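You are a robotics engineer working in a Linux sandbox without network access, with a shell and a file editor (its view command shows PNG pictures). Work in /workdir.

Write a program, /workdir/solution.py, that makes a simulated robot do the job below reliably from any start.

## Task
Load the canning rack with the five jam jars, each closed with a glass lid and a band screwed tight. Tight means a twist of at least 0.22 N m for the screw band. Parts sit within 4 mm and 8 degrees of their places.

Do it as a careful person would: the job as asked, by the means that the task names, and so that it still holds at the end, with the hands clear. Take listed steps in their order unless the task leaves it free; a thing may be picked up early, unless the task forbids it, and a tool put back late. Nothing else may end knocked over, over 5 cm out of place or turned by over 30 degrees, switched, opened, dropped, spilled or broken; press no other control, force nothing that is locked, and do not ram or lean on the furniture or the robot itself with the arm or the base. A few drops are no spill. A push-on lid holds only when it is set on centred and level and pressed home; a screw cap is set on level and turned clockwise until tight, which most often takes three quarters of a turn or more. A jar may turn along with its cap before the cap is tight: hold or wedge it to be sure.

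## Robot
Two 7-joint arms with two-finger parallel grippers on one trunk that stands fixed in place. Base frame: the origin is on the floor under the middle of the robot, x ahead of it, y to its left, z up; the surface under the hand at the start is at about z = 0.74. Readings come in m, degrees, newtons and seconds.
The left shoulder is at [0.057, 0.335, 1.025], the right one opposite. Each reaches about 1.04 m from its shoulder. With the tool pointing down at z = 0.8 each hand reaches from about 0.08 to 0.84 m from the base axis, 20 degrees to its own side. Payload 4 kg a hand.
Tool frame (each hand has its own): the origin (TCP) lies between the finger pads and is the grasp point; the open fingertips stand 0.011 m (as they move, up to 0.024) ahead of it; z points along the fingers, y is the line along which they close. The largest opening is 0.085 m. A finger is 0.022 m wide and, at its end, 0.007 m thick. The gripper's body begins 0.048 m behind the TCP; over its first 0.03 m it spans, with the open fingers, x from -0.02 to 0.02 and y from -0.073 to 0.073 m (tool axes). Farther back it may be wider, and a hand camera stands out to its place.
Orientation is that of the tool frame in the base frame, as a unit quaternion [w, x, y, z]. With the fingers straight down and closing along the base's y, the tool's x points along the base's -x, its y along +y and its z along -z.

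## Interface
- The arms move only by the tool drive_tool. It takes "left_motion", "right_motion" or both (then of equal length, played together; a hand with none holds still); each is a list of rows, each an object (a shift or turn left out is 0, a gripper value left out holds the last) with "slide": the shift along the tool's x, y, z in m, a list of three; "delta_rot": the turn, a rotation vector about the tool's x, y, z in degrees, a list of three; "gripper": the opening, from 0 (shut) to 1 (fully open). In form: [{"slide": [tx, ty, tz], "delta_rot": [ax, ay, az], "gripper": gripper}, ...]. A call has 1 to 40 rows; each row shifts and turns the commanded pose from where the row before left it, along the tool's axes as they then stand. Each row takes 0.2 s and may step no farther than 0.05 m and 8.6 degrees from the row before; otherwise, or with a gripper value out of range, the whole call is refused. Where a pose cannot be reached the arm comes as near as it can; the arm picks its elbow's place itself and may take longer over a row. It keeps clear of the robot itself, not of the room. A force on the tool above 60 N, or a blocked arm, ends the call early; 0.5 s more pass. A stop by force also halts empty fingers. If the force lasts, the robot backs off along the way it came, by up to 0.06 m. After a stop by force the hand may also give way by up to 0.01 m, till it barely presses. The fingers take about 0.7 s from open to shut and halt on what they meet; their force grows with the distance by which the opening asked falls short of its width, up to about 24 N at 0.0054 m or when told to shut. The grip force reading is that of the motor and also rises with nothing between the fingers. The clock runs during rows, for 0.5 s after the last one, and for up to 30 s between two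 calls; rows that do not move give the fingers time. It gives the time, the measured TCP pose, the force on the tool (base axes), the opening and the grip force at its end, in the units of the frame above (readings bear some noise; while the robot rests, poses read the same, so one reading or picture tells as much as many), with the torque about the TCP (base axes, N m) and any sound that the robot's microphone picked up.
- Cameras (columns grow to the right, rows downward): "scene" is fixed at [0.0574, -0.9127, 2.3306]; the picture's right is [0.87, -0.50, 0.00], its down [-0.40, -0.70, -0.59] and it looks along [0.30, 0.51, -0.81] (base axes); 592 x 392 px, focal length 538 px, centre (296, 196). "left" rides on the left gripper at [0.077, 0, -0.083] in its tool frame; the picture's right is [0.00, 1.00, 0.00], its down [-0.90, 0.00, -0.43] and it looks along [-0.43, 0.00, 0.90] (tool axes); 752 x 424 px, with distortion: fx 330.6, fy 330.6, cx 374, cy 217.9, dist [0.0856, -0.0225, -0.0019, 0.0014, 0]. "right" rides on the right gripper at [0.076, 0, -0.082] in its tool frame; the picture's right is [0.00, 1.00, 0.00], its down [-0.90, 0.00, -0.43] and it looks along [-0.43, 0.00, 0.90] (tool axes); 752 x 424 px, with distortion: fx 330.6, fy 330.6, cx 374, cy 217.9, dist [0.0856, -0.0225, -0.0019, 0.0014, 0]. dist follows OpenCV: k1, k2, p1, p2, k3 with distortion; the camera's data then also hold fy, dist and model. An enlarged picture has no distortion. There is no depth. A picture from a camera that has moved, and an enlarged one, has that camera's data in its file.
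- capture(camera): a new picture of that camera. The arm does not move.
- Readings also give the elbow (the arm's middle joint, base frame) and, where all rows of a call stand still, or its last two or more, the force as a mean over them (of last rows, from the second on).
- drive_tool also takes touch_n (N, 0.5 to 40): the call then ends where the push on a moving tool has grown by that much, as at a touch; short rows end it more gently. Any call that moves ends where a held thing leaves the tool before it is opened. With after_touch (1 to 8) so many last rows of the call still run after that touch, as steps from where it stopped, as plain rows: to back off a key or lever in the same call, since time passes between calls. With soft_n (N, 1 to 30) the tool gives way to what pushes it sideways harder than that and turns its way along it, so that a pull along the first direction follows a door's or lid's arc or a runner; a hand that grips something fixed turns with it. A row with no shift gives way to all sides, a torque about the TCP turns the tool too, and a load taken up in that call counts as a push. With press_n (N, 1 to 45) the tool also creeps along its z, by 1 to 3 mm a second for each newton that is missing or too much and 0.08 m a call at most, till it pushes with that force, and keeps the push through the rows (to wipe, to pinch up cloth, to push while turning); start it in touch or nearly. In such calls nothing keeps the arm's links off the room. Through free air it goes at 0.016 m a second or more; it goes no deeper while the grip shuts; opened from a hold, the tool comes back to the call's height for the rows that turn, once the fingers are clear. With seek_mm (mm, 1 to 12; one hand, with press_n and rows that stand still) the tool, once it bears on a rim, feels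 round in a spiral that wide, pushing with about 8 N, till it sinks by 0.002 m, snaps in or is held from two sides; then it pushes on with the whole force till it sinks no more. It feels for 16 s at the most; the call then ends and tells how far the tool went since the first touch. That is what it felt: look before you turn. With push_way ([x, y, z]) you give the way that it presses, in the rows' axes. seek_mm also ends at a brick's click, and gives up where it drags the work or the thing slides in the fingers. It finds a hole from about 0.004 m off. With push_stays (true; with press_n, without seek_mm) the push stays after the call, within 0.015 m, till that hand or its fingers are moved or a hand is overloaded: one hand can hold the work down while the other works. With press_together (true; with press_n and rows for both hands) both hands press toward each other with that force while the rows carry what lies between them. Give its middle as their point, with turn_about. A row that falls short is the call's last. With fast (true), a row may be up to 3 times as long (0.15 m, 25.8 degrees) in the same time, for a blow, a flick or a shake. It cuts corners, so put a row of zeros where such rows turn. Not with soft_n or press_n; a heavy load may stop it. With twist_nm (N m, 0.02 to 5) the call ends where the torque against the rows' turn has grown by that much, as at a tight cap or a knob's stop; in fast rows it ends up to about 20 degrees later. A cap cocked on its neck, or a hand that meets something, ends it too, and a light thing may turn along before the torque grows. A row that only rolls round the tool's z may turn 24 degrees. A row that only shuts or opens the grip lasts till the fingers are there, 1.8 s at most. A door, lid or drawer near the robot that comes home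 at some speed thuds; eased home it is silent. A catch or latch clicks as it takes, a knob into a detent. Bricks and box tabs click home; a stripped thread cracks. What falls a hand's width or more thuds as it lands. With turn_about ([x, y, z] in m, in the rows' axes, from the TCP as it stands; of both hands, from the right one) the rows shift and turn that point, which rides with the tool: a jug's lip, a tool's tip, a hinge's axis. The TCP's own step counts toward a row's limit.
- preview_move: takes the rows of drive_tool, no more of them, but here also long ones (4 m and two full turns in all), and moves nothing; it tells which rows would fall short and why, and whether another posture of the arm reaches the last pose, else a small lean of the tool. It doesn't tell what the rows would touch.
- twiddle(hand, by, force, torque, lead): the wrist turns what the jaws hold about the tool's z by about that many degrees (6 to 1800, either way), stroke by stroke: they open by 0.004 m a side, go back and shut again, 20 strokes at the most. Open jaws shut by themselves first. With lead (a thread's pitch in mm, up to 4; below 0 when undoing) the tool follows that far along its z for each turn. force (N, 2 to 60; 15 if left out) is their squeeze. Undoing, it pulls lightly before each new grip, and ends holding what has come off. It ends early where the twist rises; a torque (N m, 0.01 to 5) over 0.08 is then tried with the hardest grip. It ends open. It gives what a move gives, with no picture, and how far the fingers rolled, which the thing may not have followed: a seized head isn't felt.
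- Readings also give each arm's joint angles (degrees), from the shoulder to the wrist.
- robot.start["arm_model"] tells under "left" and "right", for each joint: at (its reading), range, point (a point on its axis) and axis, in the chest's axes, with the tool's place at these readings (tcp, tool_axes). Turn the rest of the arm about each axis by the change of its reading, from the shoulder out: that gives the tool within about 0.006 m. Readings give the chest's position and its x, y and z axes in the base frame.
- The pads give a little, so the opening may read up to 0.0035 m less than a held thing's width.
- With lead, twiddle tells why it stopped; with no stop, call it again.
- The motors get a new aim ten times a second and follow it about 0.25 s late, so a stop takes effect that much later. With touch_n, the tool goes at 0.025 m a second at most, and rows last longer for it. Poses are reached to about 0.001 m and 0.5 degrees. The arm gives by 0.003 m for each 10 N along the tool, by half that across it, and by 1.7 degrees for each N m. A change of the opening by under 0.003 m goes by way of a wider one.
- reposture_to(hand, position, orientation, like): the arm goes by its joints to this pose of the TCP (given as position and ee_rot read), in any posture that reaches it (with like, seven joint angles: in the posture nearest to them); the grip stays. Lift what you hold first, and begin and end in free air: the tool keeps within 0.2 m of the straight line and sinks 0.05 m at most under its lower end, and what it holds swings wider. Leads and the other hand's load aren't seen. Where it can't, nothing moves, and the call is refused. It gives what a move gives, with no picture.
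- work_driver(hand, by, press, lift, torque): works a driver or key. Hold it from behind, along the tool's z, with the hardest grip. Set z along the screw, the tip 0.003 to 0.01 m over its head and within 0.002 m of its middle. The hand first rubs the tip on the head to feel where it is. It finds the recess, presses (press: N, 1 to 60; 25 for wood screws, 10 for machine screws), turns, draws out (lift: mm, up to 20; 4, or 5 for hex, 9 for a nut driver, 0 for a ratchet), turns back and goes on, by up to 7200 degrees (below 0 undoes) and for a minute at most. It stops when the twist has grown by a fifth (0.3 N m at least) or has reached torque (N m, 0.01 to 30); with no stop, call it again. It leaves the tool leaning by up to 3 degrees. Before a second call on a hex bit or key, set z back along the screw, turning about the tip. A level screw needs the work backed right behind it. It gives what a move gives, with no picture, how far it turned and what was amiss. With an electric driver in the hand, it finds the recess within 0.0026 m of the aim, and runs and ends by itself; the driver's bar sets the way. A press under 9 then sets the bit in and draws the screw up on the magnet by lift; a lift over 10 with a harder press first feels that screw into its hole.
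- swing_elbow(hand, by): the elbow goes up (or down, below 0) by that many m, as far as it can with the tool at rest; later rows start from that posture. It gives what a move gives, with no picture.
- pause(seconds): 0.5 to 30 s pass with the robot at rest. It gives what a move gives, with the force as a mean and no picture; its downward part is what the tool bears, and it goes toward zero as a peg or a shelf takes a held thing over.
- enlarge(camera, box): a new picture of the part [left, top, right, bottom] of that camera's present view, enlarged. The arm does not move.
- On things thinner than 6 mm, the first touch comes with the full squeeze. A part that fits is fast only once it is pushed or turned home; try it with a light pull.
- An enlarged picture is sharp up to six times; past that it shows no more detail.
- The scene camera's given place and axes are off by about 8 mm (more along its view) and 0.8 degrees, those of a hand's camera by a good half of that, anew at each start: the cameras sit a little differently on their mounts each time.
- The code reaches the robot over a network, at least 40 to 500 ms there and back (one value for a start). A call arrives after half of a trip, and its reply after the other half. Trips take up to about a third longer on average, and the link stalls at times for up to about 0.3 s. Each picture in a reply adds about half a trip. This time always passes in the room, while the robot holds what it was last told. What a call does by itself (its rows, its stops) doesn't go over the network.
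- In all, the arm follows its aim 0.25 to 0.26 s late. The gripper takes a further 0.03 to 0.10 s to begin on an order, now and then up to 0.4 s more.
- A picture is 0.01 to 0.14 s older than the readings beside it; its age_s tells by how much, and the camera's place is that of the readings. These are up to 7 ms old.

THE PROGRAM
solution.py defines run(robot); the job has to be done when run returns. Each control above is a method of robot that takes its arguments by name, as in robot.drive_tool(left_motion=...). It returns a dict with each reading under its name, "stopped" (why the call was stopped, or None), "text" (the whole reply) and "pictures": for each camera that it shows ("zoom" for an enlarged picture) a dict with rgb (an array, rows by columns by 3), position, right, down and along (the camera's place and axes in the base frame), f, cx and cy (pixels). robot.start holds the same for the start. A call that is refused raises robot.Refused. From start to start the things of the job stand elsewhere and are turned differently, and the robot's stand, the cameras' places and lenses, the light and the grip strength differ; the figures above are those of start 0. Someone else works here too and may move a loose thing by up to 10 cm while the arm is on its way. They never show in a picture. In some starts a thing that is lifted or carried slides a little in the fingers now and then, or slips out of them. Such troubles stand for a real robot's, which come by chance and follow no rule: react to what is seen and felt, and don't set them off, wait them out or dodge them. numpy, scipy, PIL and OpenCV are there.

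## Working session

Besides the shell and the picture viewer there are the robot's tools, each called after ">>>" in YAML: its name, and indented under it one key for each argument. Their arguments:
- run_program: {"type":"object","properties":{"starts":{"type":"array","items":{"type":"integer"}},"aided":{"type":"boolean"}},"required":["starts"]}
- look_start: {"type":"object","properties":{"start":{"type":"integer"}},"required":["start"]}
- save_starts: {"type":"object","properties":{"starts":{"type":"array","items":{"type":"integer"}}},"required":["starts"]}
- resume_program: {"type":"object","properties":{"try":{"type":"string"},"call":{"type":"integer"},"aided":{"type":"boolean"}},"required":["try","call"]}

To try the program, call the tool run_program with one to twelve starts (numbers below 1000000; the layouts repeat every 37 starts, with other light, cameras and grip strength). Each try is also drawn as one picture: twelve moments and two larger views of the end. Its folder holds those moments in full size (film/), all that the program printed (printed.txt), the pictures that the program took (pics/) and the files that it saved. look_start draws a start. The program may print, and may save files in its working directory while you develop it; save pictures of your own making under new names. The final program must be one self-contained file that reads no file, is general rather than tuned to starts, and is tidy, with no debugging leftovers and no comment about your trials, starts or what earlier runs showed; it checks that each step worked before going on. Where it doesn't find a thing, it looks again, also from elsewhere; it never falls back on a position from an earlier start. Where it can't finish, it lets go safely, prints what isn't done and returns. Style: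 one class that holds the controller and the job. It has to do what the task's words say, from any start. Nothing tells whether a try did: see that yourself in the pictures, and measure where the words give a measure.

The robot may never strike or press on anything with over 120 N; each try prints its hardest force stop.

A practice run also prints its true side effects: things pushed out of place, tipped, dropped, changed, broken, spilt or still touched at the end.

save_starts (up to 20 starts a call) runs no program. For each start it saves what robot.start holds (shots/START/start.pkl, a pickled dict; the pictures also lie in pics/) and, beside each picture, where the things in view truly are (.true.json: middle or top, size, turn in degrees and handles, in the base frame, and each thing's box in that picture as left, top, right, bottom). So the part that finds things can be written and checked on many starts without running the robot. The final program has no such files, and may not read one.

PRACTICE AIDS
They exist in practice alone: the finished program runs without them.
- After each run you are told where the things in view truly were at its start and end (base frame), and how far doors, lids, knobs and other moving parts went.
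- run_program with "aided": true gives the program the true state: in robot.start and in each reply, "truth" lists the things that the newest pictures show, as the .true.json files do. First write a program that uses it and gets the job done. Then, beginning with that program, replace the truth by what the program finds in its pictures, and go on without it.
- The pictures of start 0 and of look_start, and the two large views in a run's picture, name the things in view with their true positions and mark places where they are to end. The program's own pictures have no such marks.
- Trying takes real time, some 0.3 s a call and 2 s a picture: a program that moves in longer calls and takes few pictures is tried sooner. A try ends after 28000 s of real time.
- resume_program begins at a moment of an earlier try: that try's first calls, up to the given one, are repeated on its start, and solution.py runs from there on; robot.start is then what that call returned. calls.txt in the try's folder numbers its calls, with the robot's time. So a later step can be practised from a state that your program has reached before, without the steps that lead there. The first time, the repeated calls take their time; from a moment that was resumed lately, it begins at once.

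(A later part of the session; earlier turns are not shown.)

```bash
cd /workdir; mkdir -p tmp; cat > tmp/sum.py <<'E'
import json,pickle,numpy as np,cv2
from PIL import Image
ims=[]
for s in range(40):
    th={}
    for c in ['scene','left','right']:
        for t in json.load(open(f'shots/{s}/pics/000_{c}.true.json'))['things']:
            th[(t['name'],tuple(t['centre']))]=t
    d=pickle.load(open(f'shots/{s}/start.pkl','rb'))
    by={}
    for t in th.values(): by.setdefault(t['name'],[]).append(t)
    print(s,d['chest position'],d['left_position'],d['right_position'],d['pictures']['scene']['position'],d['pictures']['left']['f'],d['pictures']['left']['rgb'].shape)
    for n,l in by.items():
        print('   ',n,len(l),l[0]['size'],l[0]['foot_top_z'],set(t['tilt'] for t in l),' '.join('(%.2f,%.2f)'%tuple(t['centre'][:2]) for t in l))
    ims.append(d['pictures']['scene']['rgb'])
for k in range(0,36,9):
    Image.fromarray(np.vstack([np.hstack(ims[k+3*r:k+3*r+3]) for r in range(3)])).save(f'tmp/sc{k//9}.png')
E
python3 tmp/sum.py
```

```text
0 [0.0001, -0.0, 1.0249] [0.4105, 0.2071, 1.0836] [0.521, -0.1543, 1.0298] [ 0.0574 -0.9127  2.3306] 330.6 (424, 752, 3)
    canning rack 1 [0.214, 0.214, 0.034] [0.74, 0.774] {0} (0.44,0.05)
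    apricot jam jar 5 [0.054, 0.054, 0.086] [0.74, 0.826] {0} (0.67,0.14) (0.68,0.38) (0.72,0.23) (0.49,0.45) (0.79,0.47)
    glass jar lid 5 [0.046, 0.046, 0.016] [0.74, 0.756] {0} (0.38,-0.28) (0.74,-0.44) (0.72,-0.09) (0.77,0.09) (0.65,-0.21)
    screw band 5 [0.056, 0.056, 0.024] [0.74, 0.764] {0} (0.46,-0.40) (0.52,-0.17) (0.47,-0.32) (0.85,-0.29) (0.69,-0.33)
1 [-0.0001, 0.0001, 1.0247] [0.5325, 0.1084, 1.004] [0.4785, -0.2583, 1.0595] [ 0.0136 -1.2558  2.1435] 330.6 (424, 752, 3)
    canning rack 1 [0.214, 0.214, 0.034] [0.74, 0.774] {0} (0.44,-0.06)
    apricot jam jar 5 [0.054, 0.054, 0.086] [0.74, 0.826] {0} (0.53,0.22) (0.32,0.17) (0.73,0.22) (0.73,0.05) (0.76,0.39)
    glass jar lid 5 [0.046, 0.046, 0.016] [0.74, 0.756] {0} (0.72,-0.14) (0.41,-0.34) (0.41,-0.25) (0.65,-0.39) (0.63,0.03)
    screw band 5 [0.056, 0.056, 0.024] [0.74, 0.764] {0} (0.65,-0.26) (0.81,-0.43) (0.64,-0.50) (0.63,-0.16) (0.52,-0.40)
2 [-0.0002, -0.0001, 1.0248] [0.4327, 0.1565, 1.0718] [0.5229, -0.3466, 1.02] [ 0.204  -0.1488  2.2118] 330.6 (424, 752, 3)
    canning rack 1 [0.214, 0.214, 0.034] [0.74, 0.774] {0} (0.68,-0.04)
    apricot jam jar 5 [0.054, 0.054, 0.086] [0.74, 0.826] {0} (0.50,0.12) (0.41,0.15) (0.73,0.17) (0.57,0.21) (0.67,0.46)
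    glass jar lid 5 [0.046, 0.046, 0.016] [0.74, 0.756] {0} (0.50,-0.07) (0.49,-0.28) (0.48,-0.50) (0.47,0.01) (0.74,-0.23)
    screw band 5 [0.056, 0.056, 0.024] [0.74, 0.764] {0} (0.67,-0.37) (0.62,-0.28) (0.46,-0.18) (0.41,-0.31) (0.91,-0.33)
3 [0.0001, -0.0001, 1.0249] [0.5073, 0.1947, 0.993] [0.5201, -0.2565, 1.0013] [0.2431 0.9619 1.7996] 330.6 (424, 752, 3)
    canning rack 1 [0.214, 0.214, 0.034] [0.74, 0.774] {0} (0.61,0.12)
    apricot jam jar 5 [0.054, 0.054, 0.086] [0.74, 0.826] {0} (0.41,0.17) (0.41,0.31) (0.69,0.47) (0.55,0.29) (0.48,0.46)
    glass jar lid 5 [0.046, 0.046, 0.016] [0.74, 0.756] {0} (0.47,-0.04) (0.57,-0.34) (0.42,-0.32) (0.51,-0.20) (0.80,0.01)
    screw band 5 [0.056, 0.056, 0.024] [0.74, 0.764] {0} (0.70,-0.34) (0.36,-0.18) (0.45,0.09) (0.76,-0.22) (0.48,-0.44)
4 [0.0, 0.0001, 1.0248] [0.4781, 0.2586, 1.0785] [0.4209, -0.1854, 1.0741] [ 0.0695 -0.9504  1.6675] 330.6 (424, 752, 3)
    canning rack 1 [0.214, 0.214, 0.034] [0.74, 0.774] {0} (0.61,0.05)
    apricot jam jar 5 [0.054, 0.054, 0.086] [0.74, 0.826] {0} (0.41,0.19) (0.61,0.44) (0.64,0.33) (0.61,0.23) (0.46,0.40)
    glass jar lid 5 [0.046, 0.046, 0.016] [0.74, 0.756] {0} (0.40,0.01) (0.29,-0.06) (0.42,-0.12) (0.56,-0.11) (0.43,-0.39)
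    screw band 5 [0.056, 0.056, 0.024] [0.74, 0.764] {0} (0.52,-0.27) (0.53,-0.40) (0.75,-0.35) (0.74,-0.13) (0.64,-0.21)
5 [0.0001, -0.0001, 1.0248] [0.4743, 0.2648, 1.0696] [0.5182, -0.1642, 0.9884] [ 0.4536 -0.7569  1.5247] 330.6 (424, 752, 3)
    canning rack 1 [0.214, 0.214, 0.034] [0.74, 0.774] {0} (0.53,0.14)
    apricot jam jar 5 [0.054, 0.054, 0.086] [0.74, 0.826] {0} (0.44,0.39) (0.66,0.31) (0.72,0.51) (0.53,0.35) (0.41,0.48)
    glass jar lid 5 [0.046, 0.046, 0.016] [0.74, 0.756] {0} (0.73,-0.11) (0.44,-0.06) (0.84,-0.28) (0.76,0.16) (0.73,-0.41)
    screw band 5 [0.056, 0.056, 0.024] [0.74, 0.764] {0} (0.64,-0.26) (0.46,-0.24) (0.73,0.02) (0.83,0.06) (0.58,-0.10)
6 [-0.0, -0.0001, 1.0249] [0.4344, 0.1505, 1.0656] [0.546, -0.3086, 0.9894] [0.0332 1.0173 1.6207] 330.6 (424, 752, 3)
    canning rack 1 [0.214, 0.214, 0.034] [0.74, 0.774] {0} (0.67,0.00)
    apricot jam jar 5 [0.054, 0.054, 0.086] [0.74, 0.826] {0} (0.43,0.14) (0.54,0.30) (0.61,0.45) (0.58,0.19) (0.74,0.36)
    glass jar lid 5 [0.046, 0.046, 0.016] [0.74, 0.756] {0} (0.74,-0.31) (0.82,-0.06) (0.60,-0.33) (0.59,-0.19) (0.47,-0.11)
    screw band 5 [0.056, 0.056, 0.024] [0.74, 0.764] {0} (0.75,-0.15) (0.52,-0.36) (0.50,-0.00) (0.76,-0.42) (0.49,-0.20)
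7 [0.0001, -0.0, 1.0249] [0.4829, 0.2491, 1.0157] [0.4951, -0.2247, 1.0141] [ 0.3709 -0.7784  1.4459] 330.6 (424, 752, 3)
    canning rack 1 [0.214, 0.214, 0.034] [0.74, 0.774] {0} (0.70,0.02)
    apricot jam jar 5 [0.054, 0.054, 0.086] [0.74, 0.826] {0} (0.46,0.07) (0.48,0.29) (0.68,0.35) (0.50,0.17) (0.71,0.47)
    glass jar lid 5 [0.046, 0.046, 0.016] [0.74, 0.756] {0} (0.40,-0.10) (0.51,-0.11) (0.67,-0.15) (0.81,-0.39) (0.39,-0.22)
    screw band 5 [0.056, 0.056, 0.024] [0.74, 0.764] {0} (0.55,-0.36) (0.46,-0.36) (0.88,-0.24) (0.76,-0.18) (0.72,-0.29)
8 [-0.0001, -0.0001, 1.0247] [0.4267, 0.1713, 1.0845] [0.5127, -0.1796, 1.0431] [0.2852 1.0591 1.808 ] 330.6 (424, 752, 3)
    canning rack 1 [0.214, 0.214, 0.034] [0.74, 0.774] {0} (0.64,0.07)
    apricot jam jar 5 [0.054, 0.054, 0.086] [0.74, 0.826] {0} (0.66,0.25) (0.38,0.19) (0.40,0.31) (0.59,0.52) (0.74,0.38)
    glass jar lid 5 [0.046, 0.046, 0.016] [0.74, 0.756] {0} (0.77,-0.25) (0.52,-0.21) (0.38,-0.10) (0.62,-0.17) (0.78,-0.14)
    screw band 5 [0.056, 0.056, 0.024] [0.74, 0.764] {0} (0.63,-0.36) (0.37,-0.24) (0.49,-0.13) (0.44,0.02) (0.86,-0.25)
9 [0.0001, -0.0001, 1.0249] [0.4324, 0.1565, 1.0823] [0.5603, -0.3102, 0.9822] [0.0585 1.0303 1.6552] 330.6 (424, 752, 3)
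    canning rack 1 [0.214, 0.214, 0.034] [0.74, 0.774] {0} (0.68,0.03)
    apricot jam jar 5 [0.054, 0.054, 0.086] [0.74, 0.826] {0} (0.41,0.27) (0.58,0.22) (0.72,0.50) (0.51,0.08) (0.64,0.31)
    glass jar lid 5 [0.046, 0.046, 0.016] [0.74, 0.756] {0} (0.46,-0.01) (0.49,-0.44) (0.44,-0.35) (0.60,-0.18) (0.69,-0.38)
    screw band 5 [0.056, 0.056, 0.024] [0.74, 0.764] {0} (0.84,-0.35) (0.44,-0.20) (0.82,-0.14) (0.61,-0.26) (0.71,-0.18)
10 [-0.0, 0.0001, 1.025] [0.5005, 0.2113, 1.0192] [0.5277, -0.1303, 1.0105] [0.2013 1.0833 1.7801] 330.6 (424, 752, 3)
    canning rack 1 [0.214, 0.214, 0.034] [0.74, 0.774] {0} (0.60,0.17)
    apricot jam jar 5 [0.054, 0.054, 0.086] [0.74, 0.826] {0} (0.50,0.45) (0.62,0.37) (0.70,0.51) (0.45,0.58) (0.46,0.34)
    glass jar lid 5 [0.046, 0.046, 0.016] [0.74, 0.756] {0} (0.44,-0.29) (0.41,0.20) (0.68,-0.35) (0.73,-0.02) (0.39,0.10)
    screw band 5 [0.056, 0.056, 0.024] [0.74, 0.764] {0} (0.82,-0.04) (0.70,-0.14) (0.42,-0.10) (0.77,0.09) (0.60,-0.13)
11 [-0.0, 0.0, 1.0248] [0.5052, 0.1997, 1.0274] [0.4304, -0.162, 1.0767] [0.2971 0.7726 1.3944] 330.6 (424, 752, 3)
    canning rack 1 [0.214, 0.214, 0.034] [0.74, 0.774] {0} (0.64,0.07)
    apricot jam jar 5 [0.054, 0.054, 0.086] [0.74, 0.826] {0} (0.49,0.42) (0.74,0.31) (0.65,0.29) (0.45,0.24) (0.66,0.42)
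    glass jar lid 5 [0.046, 0.046, 0.016] [0.74, 0.756] {0} (0.43,0.09) (0.43,-0.48) (0.36,-0.24) (0.56,-0.20) (0.57,-0.42)
    screw band 5 [0.056, 0.056, 0.024] [0.74, 0.764] {0} (0.61,-0.11) (0.43,-0.33) (0.39,-0.10) (0.65,-0.28) (0.87,-0.33)
12 [0.0, -0.0001, 1.0248] [0.5044, 0.2018, 1.0108] [0.4994, -0.2148, 0.9971] [-0.0774 -0.7402  2.3216] 330.6 (424, 752, 3)
    canning rack 1 [0.214, 0.214, 0.034] [0.74, 0.774] {0} (0.73,0.11)
    apricot jam jar 5 [0.054, 0.054, 0.086] [0.74, 0.826] {0} (0.74,0.41) (0.49,0.27) (0.71,0.55) (0.53,0.12) (0.58,0.45)
    glass jar lid 5 [0.046, 0.046, 0.016] [0.74, 0.756] {0} (0.60,-0.18) (0.66,-0.12) (0.45,-0.10) (0.49,0.02) (0.57,-0.31)
    screw band 5 [0.056, 0.056, 0.024] [0.74, 0.764] {0} (0.90,-0.31) (0.62,-0.42) (0.74,-0.07) (0.75,-0.15) (0.69,-0.28)
13 [-0.0001, -0.0002, 1.0249] [0.5258, 0.1376, 1.0103] [0.5587, -0.3519, 0.9759] [0.2294 0.8792 1.7008] 330.6 (424, 752, 3)
    canning rack 1 [0.214, 0.214, 0.034] [0.74, 0.774] {0} (0.61,0.03)
    apricot jam jar 5 [0.054, 0.054, 0.086] [0.74, 0.826] {0} (0.43,0.00) (0.83,0.33) (0.55,0.24) (0.77,0.10) (0.69,0.25)
    glass jar lid 5 [0.046, 0.046, 0.016] [0.74, 0.756] {0} (0.35,-0.35) (0.51,-0.39) (0.55,-0.21) (0.42,-0.11) (0.53,-0.13)
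    screw band 5 [0.056, 0.056, 0.024] [0.74, 0.764] {0} (0.46,-0.30) (0.65,-0.31) (0.78,-0.13) (0.77,-0.34) (0.62,-0.43)
14 [0.0001, 0.0, 1.0247] [0.4345, 0.1504, 1.0615] [0.4323, -0.156, 1.0599] [0.5065 0.6712 1.5322] 330.6 (424, 752, 3)
    canning rack 1 [0.214, 0.214, 0.034] [0.74, 0.774] {0} (0.64,0.10)
    apricot jam jar 5 [0.054, 0.054, 0.086] [0.74, 0.826] {0} (0.46,0.29) (0.43,0.17) (0.55,0.36) (0.82,0.21) (0.68,0.31)
    glass jar lid 5 [0.046, 0.046, 0.016] [0.74, 0.756] {0} (0.56,-0.09) (0.48,-0.14) (0.55,-0.24) (0.47,0.09) (0.87,0.03)
    screw band 5 [0.056, 0.056, 0.024] [0.74, 0.764] {0} (0.68,-0.36) (0.43,-0.28) (0.85,-0.22) (0.74,-0.17) (0.65,-0.26)
15 [-0.0001, 0.0001, 1.0249] [0.4925, 0.2296, 1.0668] [0.5288, -0.1253, 1.0] [0.1026 1.2316 2.0999] 330.6 (424, 752, 3)
    canning rack 1 [0.214, 0.214, 0.034] [0.74, 0.774] {0} (0.61,0.15)
    apricot jam jar 5 [0.054, 0.054, 0.086] [0.74, 0.826] {0} (0.79,0.25) (0.72,0.47) (0.39,0.22) (0.64,0.35) (0.44,0.45)
    glass jar lid 5 [0.046, 0.046, 0.016] [0.74, 0.756] {0} (0.55,-0.25) (0.44,-0.15) (0.71,-0.01) (0.82,0.04) (0.46,0.00)
    screw band 5 [0.056, 0.056, 0.024] [0.74, 0.764] {0} (0.73,-0.13) (0.58,-0.39) (0.83,-0.23) (0.63,-0.10) (0.65,-0.29)
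16 [-0.0001, 0.0, 1.025] [0.5236, 0.345, 0.9932] [0.5106, -0.1865, 0.9923] [ 0.2283 -0.68    1.4431] 330.6 (424, 752, 3)
    canning rack 1 [0.214, 0.214, 0.034] [0.74, 0.774] {0} (0.62,0.14)
    apricot jam jar 5 [0.054, 0.054, 0.086] [0.74, 0.826] {0} (0.48,0.30) (0.43,0.19) (0.49,0.53) (0.67,0.34) (0.52,0.43)
    glass jar lid 5 [0.046, 0.046, 0.016] [0.74, 0.756] {0} (0.67,-0.09) (0.45,0.12) (0.74,-0.30) (0.59,-0.37) (0.77,0.10)
    screw band 5 [0.056, 0.056, 0.024] [0.74, 0.764] {0} (0.58,-0.03) (0.42,-0.10) (0.72,-0.20) (0.49,-0.18) (0.75,-0.09)
17 [0.0001, 0.0003, 1.0248] [0.4351, 0.1498, 1.0776] [0.4786, -0.2578, 1.0234] [ 0.1667 -0.9854  2.3293] 330.6 (424, 752, 3)
    canning rack 1 [0.214, 0.214, 0.034] [0.74, 0.774] {0} (0.68,-0.02)
    apricot jam jar 5 [0.054, 0.054, 0.086] [0.74, 0.826] {0} (0.68,0.21) (0.55,0.38) (0.79,0.27) (0.55,0.28) (0.41,0.09)
    glass jar lid 5 [0.046, 0.046, 0.016] [0.74, 0.756] {0} (0.48,-0.34) (0.49,-0.11) (0.80,-0.23) (0.60,-0.21) (0.52,0.08)
    screw band 5 [0.056, 0.056, 0.024] [0.74, 0.764] {0} (0.75,-0.47) (0.45,-0.20) (0.68,-0.35) (0.84,-0.40) (0.47,-0.51)
18 [0.0, 0.0002, 1.0248] [0.4853, 0.2446, 1.0662] [0.4956, -0.223, 0.9806] [0.0562 1.4152 1.7708] 330.6 (424, 752, 3)
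    canning rack 1 [0.214, 0.214, 0.034] [0.74, 0.774] {0} (0.65,0.14)
    apricot jam jar 5 [0.054, 0.054, 0.086] [0.74, 0.826] {0} (0.84,0.38) (0.41,0.21) (0.51,0.46) (0.66,0.37) (0.44,0.34)
    glass jar lid 5 [0.046, 0.046, 0.016] [0.74, 0.756] {0} (0.78,-0.03) (0.47,-0.36) (0.35,-0.01) (0.47,0.08) (0.41,-0.19)
    screw band 5 [0.056, 0.056, 0.024] [0.74, 0.764] {0} (0.57,-0.05) (0.64,-0.36) (0.67,-0.05) (0.50,-0.23) (0.61,-0.26)
19 [0.0, -0.0, 1.025] [0.5171, 0.1678, 1.0314] [0.5483, -0.3038, 0.9756] [0.1387 0.9069 1.6568] 330.6 (424, 752, 3)
    canning rack 1 [0.214, 0.214, 0.034] [0.74, 0.774] {0} (0.67,-0.01)
    apricot jam jar 5 [0.054, 0.054, 0.086] [0.74, 0.826] {0} (0.76,0.17) (0.57,0.26) (0.48,0.33) (0.69,0.31) (0.43,0.10)
    glass jar lid 5 [0.046, 0.046, 0.016] [0.74, 0.756] {0} (0.67,0.15) (0.82,-0.11) (0.47,-0.36) (0.44,-0.12) (0.56,-0.46)
    screw band 5 [0.056, 0.056, 0.024] [0.74, 0.764] {0} (0.69,-0.28) (0.67,-0.20) (0.79,-0.27) (0.55,-0.21) (0.72,-0.45)
20 [0.0001, 0.0, 1.0248] [0.4279, 0.1682, 1.0824] [0.5037, -0.204, 0.9807] [0.2856 1.1023 1.7153] 330.6 (424, 752, 3)
    canning rack 1 [0.214, 0.214, 0.034] [0.74, 0.774] {0} (0.61,0.04)
    apricot jam jar 5 [0.054, 0.054, 0.086] [0.74, 0.826] {0} (0.39,0.09) (0.66,0.30) (0.34,0.26) (0.59,0.51) (0.44,0.21)
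    glass jar lid 5 [0.046, 0.046, 0.016] [0.74, 0.756] {0} (0.41,-0.37) (0.73,-0.29) (0.80,-0.16) (0.76,-0.07) (0.66,-0.46)
    screw band 5 [0.056, 0.056, 0.024] [0.74, 0.764] {0} (0.53,-0.17) (0.55,-0.28) (0.44,-0.11) (0.78,0.12) (0.67,-0.15)
21 [-0.0001, -0.0001, 1.0248] [0.4959, 0.2222, 1.0441] [0.5295, -0.1223, 1.002] [0.3381 0.8596 1.8859] 330.6 (424, 752, 3)
    canning rack 1 [0.214, 0.214, 0.034] [0.74, 0.774] {0} (0.70,0.15)
    apricot jam jar 5 [0.054, 0.054, 0.086] [0.74, 0.826] {0} (0.51,0.21) (0.60,0.32) (0.72,0.37) (0.82,0.34) (0.43,0.36)
    glass jar lid 5 [0.046, 0.046, 0.016] [0.74, 0.756] {0} (0.53,0.08) (0.72,-0.06) (0.62,-0.24) (0.85,-0.18) (0.41,-0.17)
    screw band 5 [0.056, 0.056, 0.024] [0.74, 0.764] {0} (0.59,-0.04) (0.38,-0.03) (0.82,-0.03) (0.76,-0.17) (0.79,-0.31)
22 [-0.0, -0.0002, 1.0248] [0.4819, 0.2511, 1.0507] [0.4312, -0.1595, 1.0623] [ 0.1702 -1.0615  1.6035] 330.6 (424, 752, 3)
    canning rack 1 [0.214, 0.214, 0.034] [0.74, 0.774] {0} (0.51,0.08)
    apricot jam jar 5 [0.054, 0.054, 0.086] [0.74, 0.826] {0} (0.76,0.27) (0.65,0.28) (0.40,0.28) (0.80,0.17) (0.71,0.41)
    glass jar lid 5 [0.046, 0.046, 0.016] [0.74, 0.756] {0} (0.81,-0.12) (0.43,-0.19) (0.60,-0.21) (0.64,-0.09) (0.60,-0.34)
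    screw band 5 [0.056, 0.056, 0.024] [0.74, 0.764] {0} (0.48,-0.48) (0.70,-0.31) (0.76,-0.20) (0.69,0.10) (0.73,-0.40)
23 [-0.0001, -0.0, 1.0247] [0.5264, 0.1346, 1.0049] [0.5202, -0.3646, 1.0452] [ 0.0947 -1.3234  1.9751] 330.6 (424, 752, 3)
    canning rack 1 [0.214, 0.214, 0.034] [0.74, 0.774] {0} (0.60,-0.08)
    apricot jam jar 5 [0.054, 0.054, 0.086] [0.74, 0.826] {0} (0.68,0.31) (0.67,0.14) (0.52,0.16) (0.32,0.03) (0.59,0.41)
    glass jar lid 5 [0.046, 0.046, 0.016] [0.74, 0.756] {0} (0.32,-0.27) (0.41,-0.02) (0.42,-0.45) (0.81,-0.10) (0.41,-0.15)
    screw band 5 [0.056, 0.056, 0.024] [0.74, 0.764] {0} (0.45,-0.30) (0.88,-0.32) (0.57,-0.29) (0.52,-0.52) (0.67,-0.38)
24 [-0.0001, -0.0, 1.0249] [0.5004, 0.378, 1.0512] [0.4487, -0.0999, 1.0845] [ 0.0363 -1.089   2.0909] 330.6 (424, 752, 3)
    canning rack 1 [0.214, 0.214, 0.034] [0.74, 0.774] {0} (0.61,0.15)
    apricot jam jar 5 [0.054, 0.054, 0.086] [0.74, 0.826] {0} (0.79,0.48) (0.47,0.32) (0.67,0.51) (0.55,0.57) (0.72,0.31)
    glass jar lid 5 [0.046, 0.046, 0.016] [0.74, 0.756] {0} (0.56,-0.23) (0.58,-0.02) (0.36,-0.02) (0.65,0.34) (0.54,-0.37)
    screw band 5 [0.056, 0.056, 0.024] [0.74, 0.764] {0} (0.68,-0.10) (0.33,-0.15) (0.72,-0.02) (0.45,0.19) (0.77,0.08)
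25 [-0.0002, 0.0001, 1.0246] [0.5139, 0.1767, 1.0072] [0.4821, -0.2509, 0.9912] [-0.1223  1.6188  2.2842] 330.6 (424, 752, 3)
    canning rack 1 [0.214, 0.214, 0.034] [0.74, 0.774] {0} (0.66,0.00)
    apricot jam jar 5 [0.054, 0.054, 0.086] [0.74, 0.826] {0} (0.63,0.21) (0.77,0.25) (0.76,0.42) (0.64,0.35) (0.66,0.50)
    glass jar lid 5 [0.046, 0.046, 0.016] [0.74, 0.756] {0} (0.82,-0.11) (0.37,-0.27) (0.88,-0.32) (0.48,-0.04) (0.57,-0.21)
    screw band 5 [0.056, 0.056, 0.024] [0.74, 0.764] {0} (0.60,-0.36) (0.70,-0.41) (0.49,0.14) (0.80,-0.21) (0.70,-0.24)
26 [-0.0001, -0.0, 1.0247] [0.4597, 0.2898, 1.058] [0.4488, -0.1002, 1.0429] [0.4854 0.9287 1.501 ] 330.6 (424, 752, 3)
    canning rack 1 [0.214, 0.214, 0.034] [0.74, 0.774] {0} (0.66,0.11)
    apricot jam jar 5 [0.054, 0.054, 0.086] [0.74, 0.826] {0} (0.42,0.28) (0.53,0.54) (0.53,0.31) (0.76,0.40) (0.73,0.27)
    glass jar lid 5 [0.046, 0.046, 0.016] [0.74, 0.756] {0} (0.57,-0.07) (0.62,-0.28) (0.89,-0.22) (0.48,0.18) (0.63,-0.17)
    screw band 5 [0.056, 0.056, 0.024] [0.74, 0.764] {0} (0.47,-0.40) (0.66,-0.07) (0.81,-0.11) (0.77,-0.19) (0.71,-0.34)
27 [-0.0002, -0.0, 1.025] [0.4747, 0.2649, 1.017] [0.4481, -0.1041, 1.066] [0.2541 0.7461 1.4666] 330.6 (424, 752, 3)
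    canning rack 1 [0.214, 0.214, 0.034] [0.74, 0.774] {0} (0.68,0.14)
    apricot jam jar 5 [0.054, 0.054, 0.086] [0.74, 0.826] {0} (0.45,0.09) (0.58,0.41) (0.45,0.29) (0.70,0.33) (0.67,0.48)
    glass jar lid 5 [0.046, 0.046, 0.016] [0.74, 0.756] {0} (0.64,-0.27) (0.55,-0.10) (0.38,-0.36) (0.47,0.20) (0.53,-0.38)
    screw band 5 [0.056, 0.056, 0.024] [0.74, 0.764] {0} (0.31,-0.14) (0.47,-0.18) (0.65,-0.15) (0.71,-0.03) (0.87,-0.16)
28 [0.0, -0.0, 1.0248] [0.4474, 0.107, 1.0437] [0.4754, -0.2637, 0.9997] [0.2922 1.0062 1.5568] 330.6 (424, 752, 3)
    canning rack 1 [0.214, 0.214, 0.034] [0.74, 0.774] {0} (0.57,-0.05)
    apricot jam jar 5 [0.054, 0.054, 0.086] [0.74, 0.826] {0} (0.61,0.13) (0.66,0.29) (0.37,0.21) (0.73,0.14) (0.51,0.13)
    glass jar lid 5 [0.046, 0.046, 0.016] [0.74, 0.756] {0} (0.58,-0.30) (0.78,-0.56) (0.69,-0.25) (0.41,-0.44) (0.72,-0.34)
    screw band 5 [0.056, 0.056, 0.024] [0.74, 0.764] {0} (0.54,-0.22) (0.45,-0.36) (0.74,-0.10) (0.81,-0.22) (0.87,-0.37)
29 [-0.0002, -0.0001, 1.0247] [0.4194, 0.1885, 1.0802] [0.5198, -0.1582, 1.0122] [0.1706 1.0705 1.5531] 330.6 (424, 752, 3)
    canning rack 1 [0.214, 0.214, 0.034] [0.74, 0.774] {0} (0.61,0.05)
    apricot jam jar 5 [0.054, 0.054, 0.086] [0.74, 0.826] {0} (0.43,0.11) (0.48,0.37) (0.58,0.23) (0.77,0.23) (0.74,0.34)
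    glass jar lid 5 [0.046, 0.046, 0.016] [0.74, 0.756] {0} (0.40,0.01) (0.76,-0.06) (0.34,-0.19) (0.71,-0.28) (0.56,-0.28)
    screw band 5 [0.056, 0.056, 0.024] [0.74, 0.764] {0} (0.76,-0.43) (0.55,-0.42) (0.64,-0.15) (0.75,-0.16) (0.45,-0.16)
30 [0.0, 0.0002, 1.0249] [0.4907, 0.3133, 1.0534] [0.5037, -0.2043, 0.9972] [0.2547 0.8097 1.3514] 330.6 (424, 752, 3)
    canning rack 1 [0.214, 0.214, 0.034] [0.74, 0.774] {0} (0.67,0.15)
    apricot jam jar 5 [0.054, 0.054, 0.086] [0.74, 0.826] {0} (0.50,0.11) (0.43,0.30) (0.54,0.42) (0.48,0.21) (0.77,0.34)
    glass jar lid 5 [0.046, 0.046, 0.016] [0.74, 0.756] {0} (0.47,-0.13) (0.62,-0.13) (0.52,0.03) (0.61,-0.05) (0.48,-0.32)
    screw band 5 [0.056, 0.056, 0.024] [0.74, 0.764] {0} (0.54,-0.23) (0.60,-0.31) (0.72,-0.03) (0.43,0.00) (0.75,-0.27)
31 [-0.0002, 0.0001, 1.0249] [0.5105, 0.1866, 1.0439] [0.533, -0.3312, 1.0061] [ 0.4297 -0.8229  1.5201] 330.6 (424, 752, 3)
    canning rack 1 [0.214, 0.214, 0.034] [0.74, 0.774] {0} (0.60,0.03)
    apricot jam jar 5 [0.054, 0.054, 0.086] [0.74, 0.826] {0} (0.65,0.20) (0.82,0.33) (0.65,0.29) (0.41,0.15) (0.43,0.26)
    glass jar lid 5 [0.046, 0.046, 0.016] [0.74, 0.756] {0} (0.85,-0.06) (0.40,-0.31) (0.52,-0.50) (0.42,-0.20) (0.63,-0.32)
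    screw band 5 [0.056, 0.056, 0.024] [0.74, 0.764] {0} (0.69,-0.19) (0.53,-0.40) (0.69,-0.42) (0.86,-0.24) (0.55,-0.22)
32 [0.0, 0.0002, 1.0247] [0.4913, 0.2324, 0.9879] [0.5162, -0.1698, 0.9896] [0.0236 1.3243 1.9443] 330.6 (424, 752, 3)
    canning rack 1 [0.214, 0.214, 0.034] [0.74, 0.774] {0} (0.66,0.10)
    apricot jam jar 5 [0.054, 0.054, 0.086] [0.74, 0.826] {0} (0.56,0.25) (0.72,0.28) (0.83,0.33) (0.83,0.17) (0.66,0.44)
    glass jar lid 5 [0.046, 0.046, 0.016] [0.74, 0.756] {0} (0.55,-0.07) (0.39,-0.01) (0.45,-0.20) (0.73,-0.20) (0.63,-0.19)
    screw band 5 [0.056, 0.056, 0.024] [0.74, 0.764] {0} (0.82,-0.21) (0.43,-0.38) (0.70,-0.09) (0.63,-0.29) (0.79,-0.33)
33 [0.0001, -0.0001, 1.0248] [0.4901, 0.2345, 1.017] [0.514, -0.2792, 1.0194] [0.2196 0.6463 1.4786] 330.6 (424, 752, 3)
    canning rack 1 [0.214, 0.214, 0.034] [0.74, 0.774] {0} (0.69,0.14)
    apricot jam jar 5 [0.054, 0.054, 0.086] [0.74, 0.826] {0} (0.47,0.36) (0.42,0.08) (0.58,0.37) (0.52,0.01) (0.75,0.32)
    glass jar lid 5 [0.046, 0.046, 0.016] [0.74, 0.756] {0} (0.63,-0.11) (0.31,-0.23) (0.41,-0.25) (0.43,-0.05) (0.69,-0.40)
    screw band 5 [0.056, 0.056, 0.024] [0.74, 0.764] {0} (0.61,-0.23) (0.61,-0.43) (0.52,-0.12) (0.50,-0.28) (0.77,-0.21)
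34 [0.0, -0.0001, 1.0248] [0.5303, 0.1195, 0.9961] [0.4737, -0.2666, 1.0445] [ 0.093  -1.1132  1.5556] 330.6 (424, 752, 3)
    canning rack 1 [0.214, 0.214, 0.034] [0.74, 0.774] {0} (0.61,-0.05)
    apricot jam jar 5 [0.054, 0.054, 0.086] [0.74, 0.826] {0} (0.41,-0.04) (0.53,0.21) (0.52,0.11) (0.58,0.37) (0.67,0.14)
    glass jar lid 5 [0.046, 0.046, 0.016] [0.74, 0.756] {0} (0.42,-0.14) (0.89,-0.35) (0.54,-0.21) (0.52,-0.32) (0.68,-0.27)
    screw band 5 [0.056, 0.056, 0.024] [0.74, 0.764] {0} (0.49,-0.41) (0.58,-0.48) (0.71,-0.52) (0.71,-0.36) (0.39,-0.31)
35 [0.0001, -0.0001, 1.0248] [0.5316, 0.3324, 0.997] [0.4462, -0.111, 1.0622] [-0.0563 -0.7662  2.2754] 330.6 (424, 752, 3)
    canning rack 1 [0.214, 0.214, 0.034] [0.74, 0.774] {0} (0.61,0.12)
    apricot jam jar 5 [0.054, 0.054, 0.086] [0.74, 0.826] {0} (0.60,0.52) (0.51,0.41) (0.41,0.40) (0.76,0.36) (0.67,0.34)
    glass jar lid 5 [0.046, 0.046, 0.016] [0.74, 0.756] {0} (0.77,0.07) (0.52,-0.08) (0.35,0.05) (0.78,-0.08) (0.82,-0.29)
    screw band 5 [0.056, 0.056, 0.024] [0.74, 0.764] {0} (0.67,-0.34) (0.66,-0.15) (0.64,-0.04) (0.71,-0.25) (0.46,-0.22)
36 [0.0002, -0.0002, 1.0251] [0.5069, 0.1954, 0.9863] [0.4343, -0.1513, 1.0524] [ 0.135  -1.067   1.6711] 330.6 (424, 752, 3)
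    canning rack 1 [0.214, 0.214, 0.034] [0.74, 0.774] {0} (0.64,0.07)
    apricot jam jar 5 [0.054, 0.054, 0.086] [0.74, 0.826] {0} (0.66,0.27) (0.36,0.29) (0.56,0.47) (0.74,0.41) (0.56,0.38)
    glass jar lid 5 [0.046, 0.046, 0.016] [0.74, 0.756] {0} (0.53,-0.10) (0.60,-0.20) (0.47,-0.02) (0.63,-0.29) (0.77,-0.42)
    screw band 5 [0.056, 0.056, 0.024] [0.74, 0.764] {0} (0.65,-0.43) (0.53,-0.33) (0.72,-0.14) (0.35,-0.14) (0.84,-0.24)
37 [0.0003, -0.0, 1.025] [0.4823, 0.2502, 1.0246] [0.4297, -0.1637, 1.0631] [ 0.2593 -0.7501  1.509 ] 330.6 (424, 752, 3)
    canning rack 1 [0.214, 0.214, 0.034] [0.74, 0.774] {0} (0.44,0.05)
    apricot jam jar 5 [0.054, 0.054, 0.086] [0.74, 0.826] {0} (0.67,0.14) (0.68,0.38) (0.72,0.23) (0.49,0.45) (0.79,0.47)
    glass jar lid 5 [0.046, 0.046, 0.016] [0.74, 0.756] {0} (0.38,-0.28) (0.74,-0.44) (0.72,-0.09) (0.77,0.09) (0.65,-0.21)
    screw band 5 [0.056, 0.056, 0.024] [0.74, 0.764] {0} (0.46,-0.40) (0.52,-0.17) (0.47,-0.32) (0.85,-0.29) (0.69,-0.33)
38 [0.0001, -0.0, 1.0247] [0.5269, 0.1334, 0.9816] [0.492, -0.3479, 1.0436] [ 0.3678 -0.8726  1.5242] 330.6 (424, 752, 3)
    canning rack 1 [0.214, 0.214, 0.034] [0.74, 0.774] {0} (0.44,-0.06)
    apricot jam jar 5 [0.054, 0.054, 0.086] [0.74, 0.826] {0} (0.53,0.22) (0.32,0.17) (0.73,0.22) (0.73,0.05) (0.76,0.39)
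    glass jar lid 5 [0.046, 0.046, 0.016] [0.74, 0.756] {0} (0.72,-0.14) (0.41,-0.34) (0.41,-0.25) (0.65,-0.39) (0.63,0.03)
    screw band 5 [0.056, 0.056, 0.024] [0.74, 0.764] {0} (0.65,-0.26) (0.81,-0.43) (0.64,-0.50) (0.63,-0.16) (0.52,-0.40)
39 [-0.0002, -0.0, 1.0249] [0.5275, 0.1307, 1.0308] [0.4581, -0.2928, 1.0287] [0.2305 0.7411 1.4767] 330.6 (424, 752, 3)
    canning rack 1 [0.214, 0.214, 0.034] [0.74, 0.774] {0} (0.68,-0.04)
    apricot jam jar 5 [0.054, 0.054, 0.086] [0.74, 0.826] {0} (0.50,0.12) (0.41,0.15) (0.73,0.17) (0.57,0.21) (0.67,0.46)
    glass jar lid 5 [0.046, 0.046, 0.016] [0.74, 0.756] {0} (0.50,-0.07) (0.49,-0.28) (0.48,-0.50) (0.47,0.01) (0.74,-0.23)
    screw band 5 [0.056, 0.056, 0.024] [0.74, 0.764] {0} (0.67,-0.37) (0.62,-0.28) (0.46,-0.18) (0.41,-0.31) (0.91,-0.33)
```

View /workdir/tmp/sc0.png

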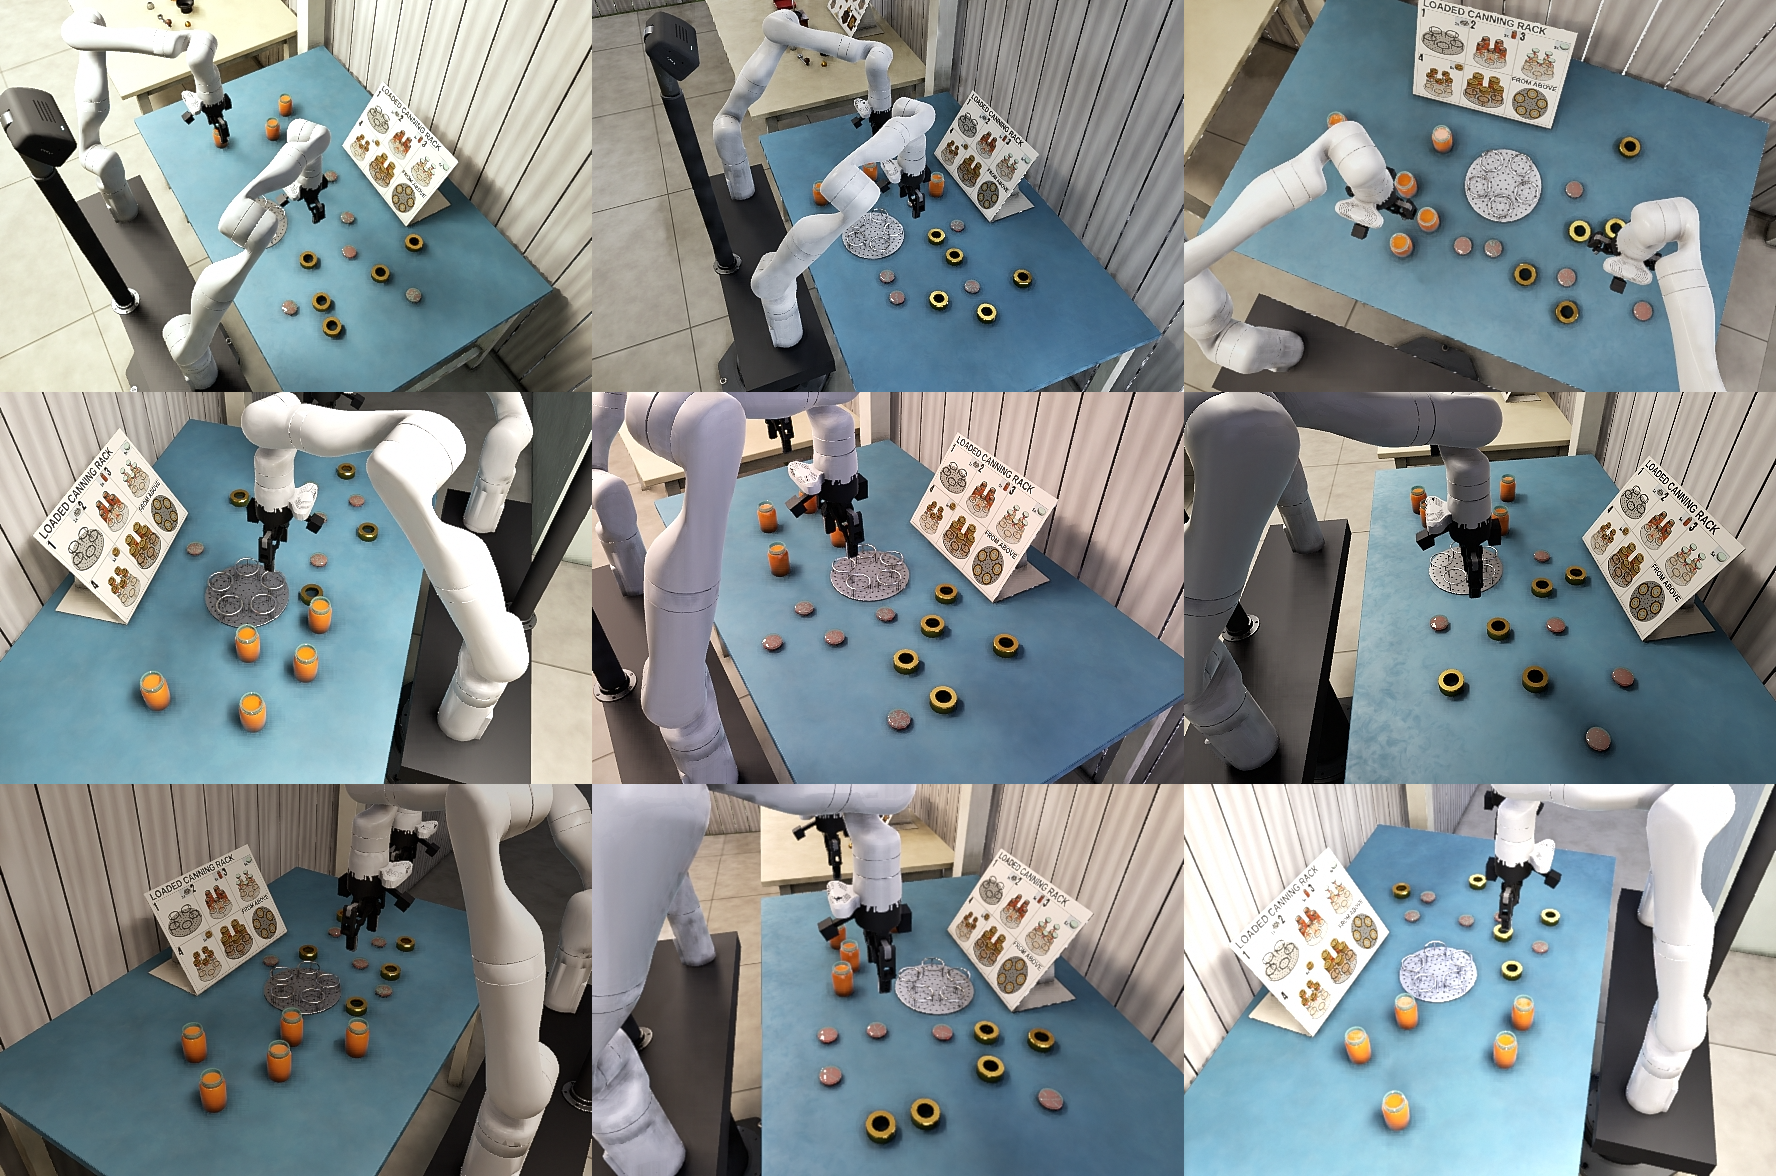

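```bash
cd /workdir; cat > solution.py <<'E'
import numpy as np
from scipy.spatial.transform import Rotation as Rot
def run(robot):
    r=robot.enlarge(camera="scene", box=[220,0,400,135])
    print(r['text']); print({k:(v if k!='rgb' else v.shape) for k,v in r['pictures']['zoom'].items()})
    print(r.keys())
    r=robot.enlarge(camera="scene", box=[275,140,365,230])
    print(r['truth'])
    r=robot.enlarge(camera="scene", box=[260,230,360,295])
    r=robot.drive_tool(right_motion=[{"slide":[0,0.02,0.01]}]*8)
    print(r['text'], r.keys(), r['pictures'].keys())
    r=robot.capture(camera='right')
    print(r['text'], r.keys(), r['pictures'].keys())
    print(r['truth'])
    r=robot.preview_move(right_motion=[{"slide":[-0.6,0.02,0.01]}])
    print(r)
    r=robot.pause(seconds=0.5)
    print(r)
    print(dir(robot))
E
```

```text
(no output)
```

>>> run_program:
  starts: [2]
  aided: true

```text
start 2: the program ran to its end; ended at 4 s after 7 calls; force stops 0; side effects: none; picture: runs/003_start2/film.png
truly, at the start (base frame, m): canning rack middle [0.679, -0.036, 0.757], turned 175.0 degrees; apricot jam jar middle [0.501, 0.115, 0.783], turned 150.0 degrees; glass jar lid middle [0.498, -0.074, 0.748], turned -108.0 degrees; apricot jam jar middle [0.411, 0.155, 0.783], turned 84.0 degrees; glass jar lid middle [0.494, -0.283, 0.748], turned 80.0 degrees; apricot jam jar middle [0.732, 0.168, 0.783], turned -17.0 degrees; glass jar lid middle [0.483, -0.497, 0.748], turned 72.0 degrees; apricot jam jar middle [0.571, 0.21, 0.783], turned 8.0 degrees; glass jar lid middle [0.475, 0.005, 0.748], turned -6.0 degrees; apricot jam jar middle [0.665, 0.457, 0.783], turned -61.0 degrees; glass jar lid middle [0.736, -0.226, 0.748], turned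 -64.0 degrees; screw band middle [0.666, -0.366, 0.752], turned -111.0 degrees; screw band middle [0.624, -0.276, 0.752], turned 84.0 degrees; screw band middle [0.46, -0.178, 0.752], turned 151.0 degrees; screw band middle [0.407, -0.312, 0.752], turned -105.0 degrees; screw band middle [0.911, -0.334, 0.752], turned -35.0 degrees
truly, at the end (base frame, m): canning rack middle [0.679, -0.036, 0.757], turned 175.0 degrees; apricot jam jar middle [0.501, 0.115, 0.783], turned 150.0 degrees; glass jar lid middle [0.498, -0.074, 0.748], turned -108.0 degrees; apricot jam jar middle [0.411, 0.155, 0.783], turned 84.0 degrees; glass jar lid middle [0.494, -0.283, 0.748], turned 80.0 degrees; apricot jam jar middle [0.732, 0.168, 0.783], turned -17.0 degrees; glass jar lid middle [0.483, -0.497, 0.748], turned 72.0 degrees; apricot jam jar middle [0.571, 0.21, 0.783], turned 8.0 degrees; glass jar lid middle [0.475, 0.005, 0.748], turned -6.0 degrees; apricot jam jar middle [0.665, 0.457, 0.783], turned -61.0 degrees; glass jar lid middle [0.736, -0.226, 0.748], turned -64.0 degrees; screw band middle [0.666, -0.366, 0.752], turned -111.0 degrees; screw band middle [0.624, -0.276, 0.752], turned 84.0 degrees; screw band middle [0.46, -0.178, 0.752], turned 151.0 degrees; screw band middle [0.407, -0.312, 0.752], turned -105.0 degrees; screw band middle [0.911, -0.334, 0.752], turned -35.0 degrees
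{'name': 'glass jar lid', 'centre': [0.498, -0.074, 0.748], 'size': [0.046, 0.046, 0.016], 'yaw': -108.0, 'tilt': 0, 'foot_top_z': [0.74, 0.756]}, {'name': 'apricot jam jar', 'centre': [0.411, 0.155, 0.783], 'size': [0.054, 0.054, 0.086], 'yaw': 84.0, 'tilt': 0, 'foot_top_z': [0.74, 0.826]}, {'name': 'glass jar lid', 'centre': [0.494, -0.283, 0.748], 'size': [0.046, 0.046, 0.016], 'yaw': 80.0, 'tilt': 0, 'foot_top_z': [0.74, 0.756]}, {'name': 'apricot jam jar', 'centre': [0.732, 0.168, 0.783], 'size': [0.054, 0.054, 0.086], 'yaw': -17.0, 'tilt': 0, 'foot_top_z': [0.74, 0.826]}, {'name': 'glass jar lid', 'centre': [0.483, -0.497, 0.748], 'size': [0.046, 0.046, 0.016], 'yaw': 72.0, 'tilt': 0, 'foot_top_z': [0.74, 0.756]}, {'name': 'apricot jam jar', 'centre': [0.571, 0.21, 0.783], 'size': [0.054, 0.054, 0.086], 'yaw': 8.0, 'tilt': 0, 'foot_top_z': [0.74, 0.826]}, {'name': 'glass jar lid', 'centre': [0.475, 0.005, 0.748], 'size': [0.046, 0.046, 0.016], 'yaw': -6.0, 'tilt': 0, 'foot_top_z': [0.74, 0.756]}, {'name': 'apricot jam jar', 'centre': [0.665, 0.457, 0.783], 'size': [0.054, 0.054, 0.086], 'yaw': -61.0, 'tilt': 0, 'foot_top_z': [0.74, 0.826]}, {'name': 'glass jar lid', 'centre': [0.736, -0.226, 0.748], 'size': [0.046, 0.046, 0.016], 'yaw': -64.0, 'tilt': 0, 'foot_top_z': [0.74, 0.756]}, {'name': 'screw band', 'centre': [0.666, -0.366, 0.752], 'size': [0.056, 0.056, 0.024], 'yaw': -111.0, 'tilt': 0, 'foot_top_z': [0.74, 0.764]}, {'name': 'screw band', 'centre': [0.624, -0.276, 0.752], 'size': [0.056, 0.056, 0.024], 'yaw': 84.0, 'tilt': 0, 'foot_top_z': [0.74, 0.764]}, {'name': 'screw band', 'centre': [0.46, -0.178, 0.752], 'size': [0.056, 0.056, 0.024], 'yaw': 151.0, 'tilt': 0, 'foot_top_z': [0.74, 0.764]}, {'name': 'screw band', 'centre': [0.407, -0.312, 0.752], 'size':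 [0.056, 0.056, 0.024], 'yaw': -105.0, 'tilt': 0, 'foot_top_z': [0.74, 0.764]}, {'name': 'screw band', 'centre': [0.911, -0.334, 0.752], 'size': [0.056, 0.056, 0.024], 'yaw': -35.0, 'tilt': 0, 'foot_top_z': [0.74, 0.764]}], 'pictures': {}}
['Refused', '__class__', '__delattr__', '__dict__', '__dir__', '__doc__', '__eq__', '__firstlineno__', '__format__', '__ge__', '__getattr__', '__getattribute__', '__getstate__', '__gt__', '__hash__', '__init__', '__init_subclass__', '__le__', '__lt__', '__module__', '__ne__', '__new__', '__reduce__', '__reduce_ex__', '__repr__', '__setattr__', '__sizeof__', '__static_attributes__', '__str__', '__subclasshook__', '__weakref__', '_answer', '_n', 'start']
```

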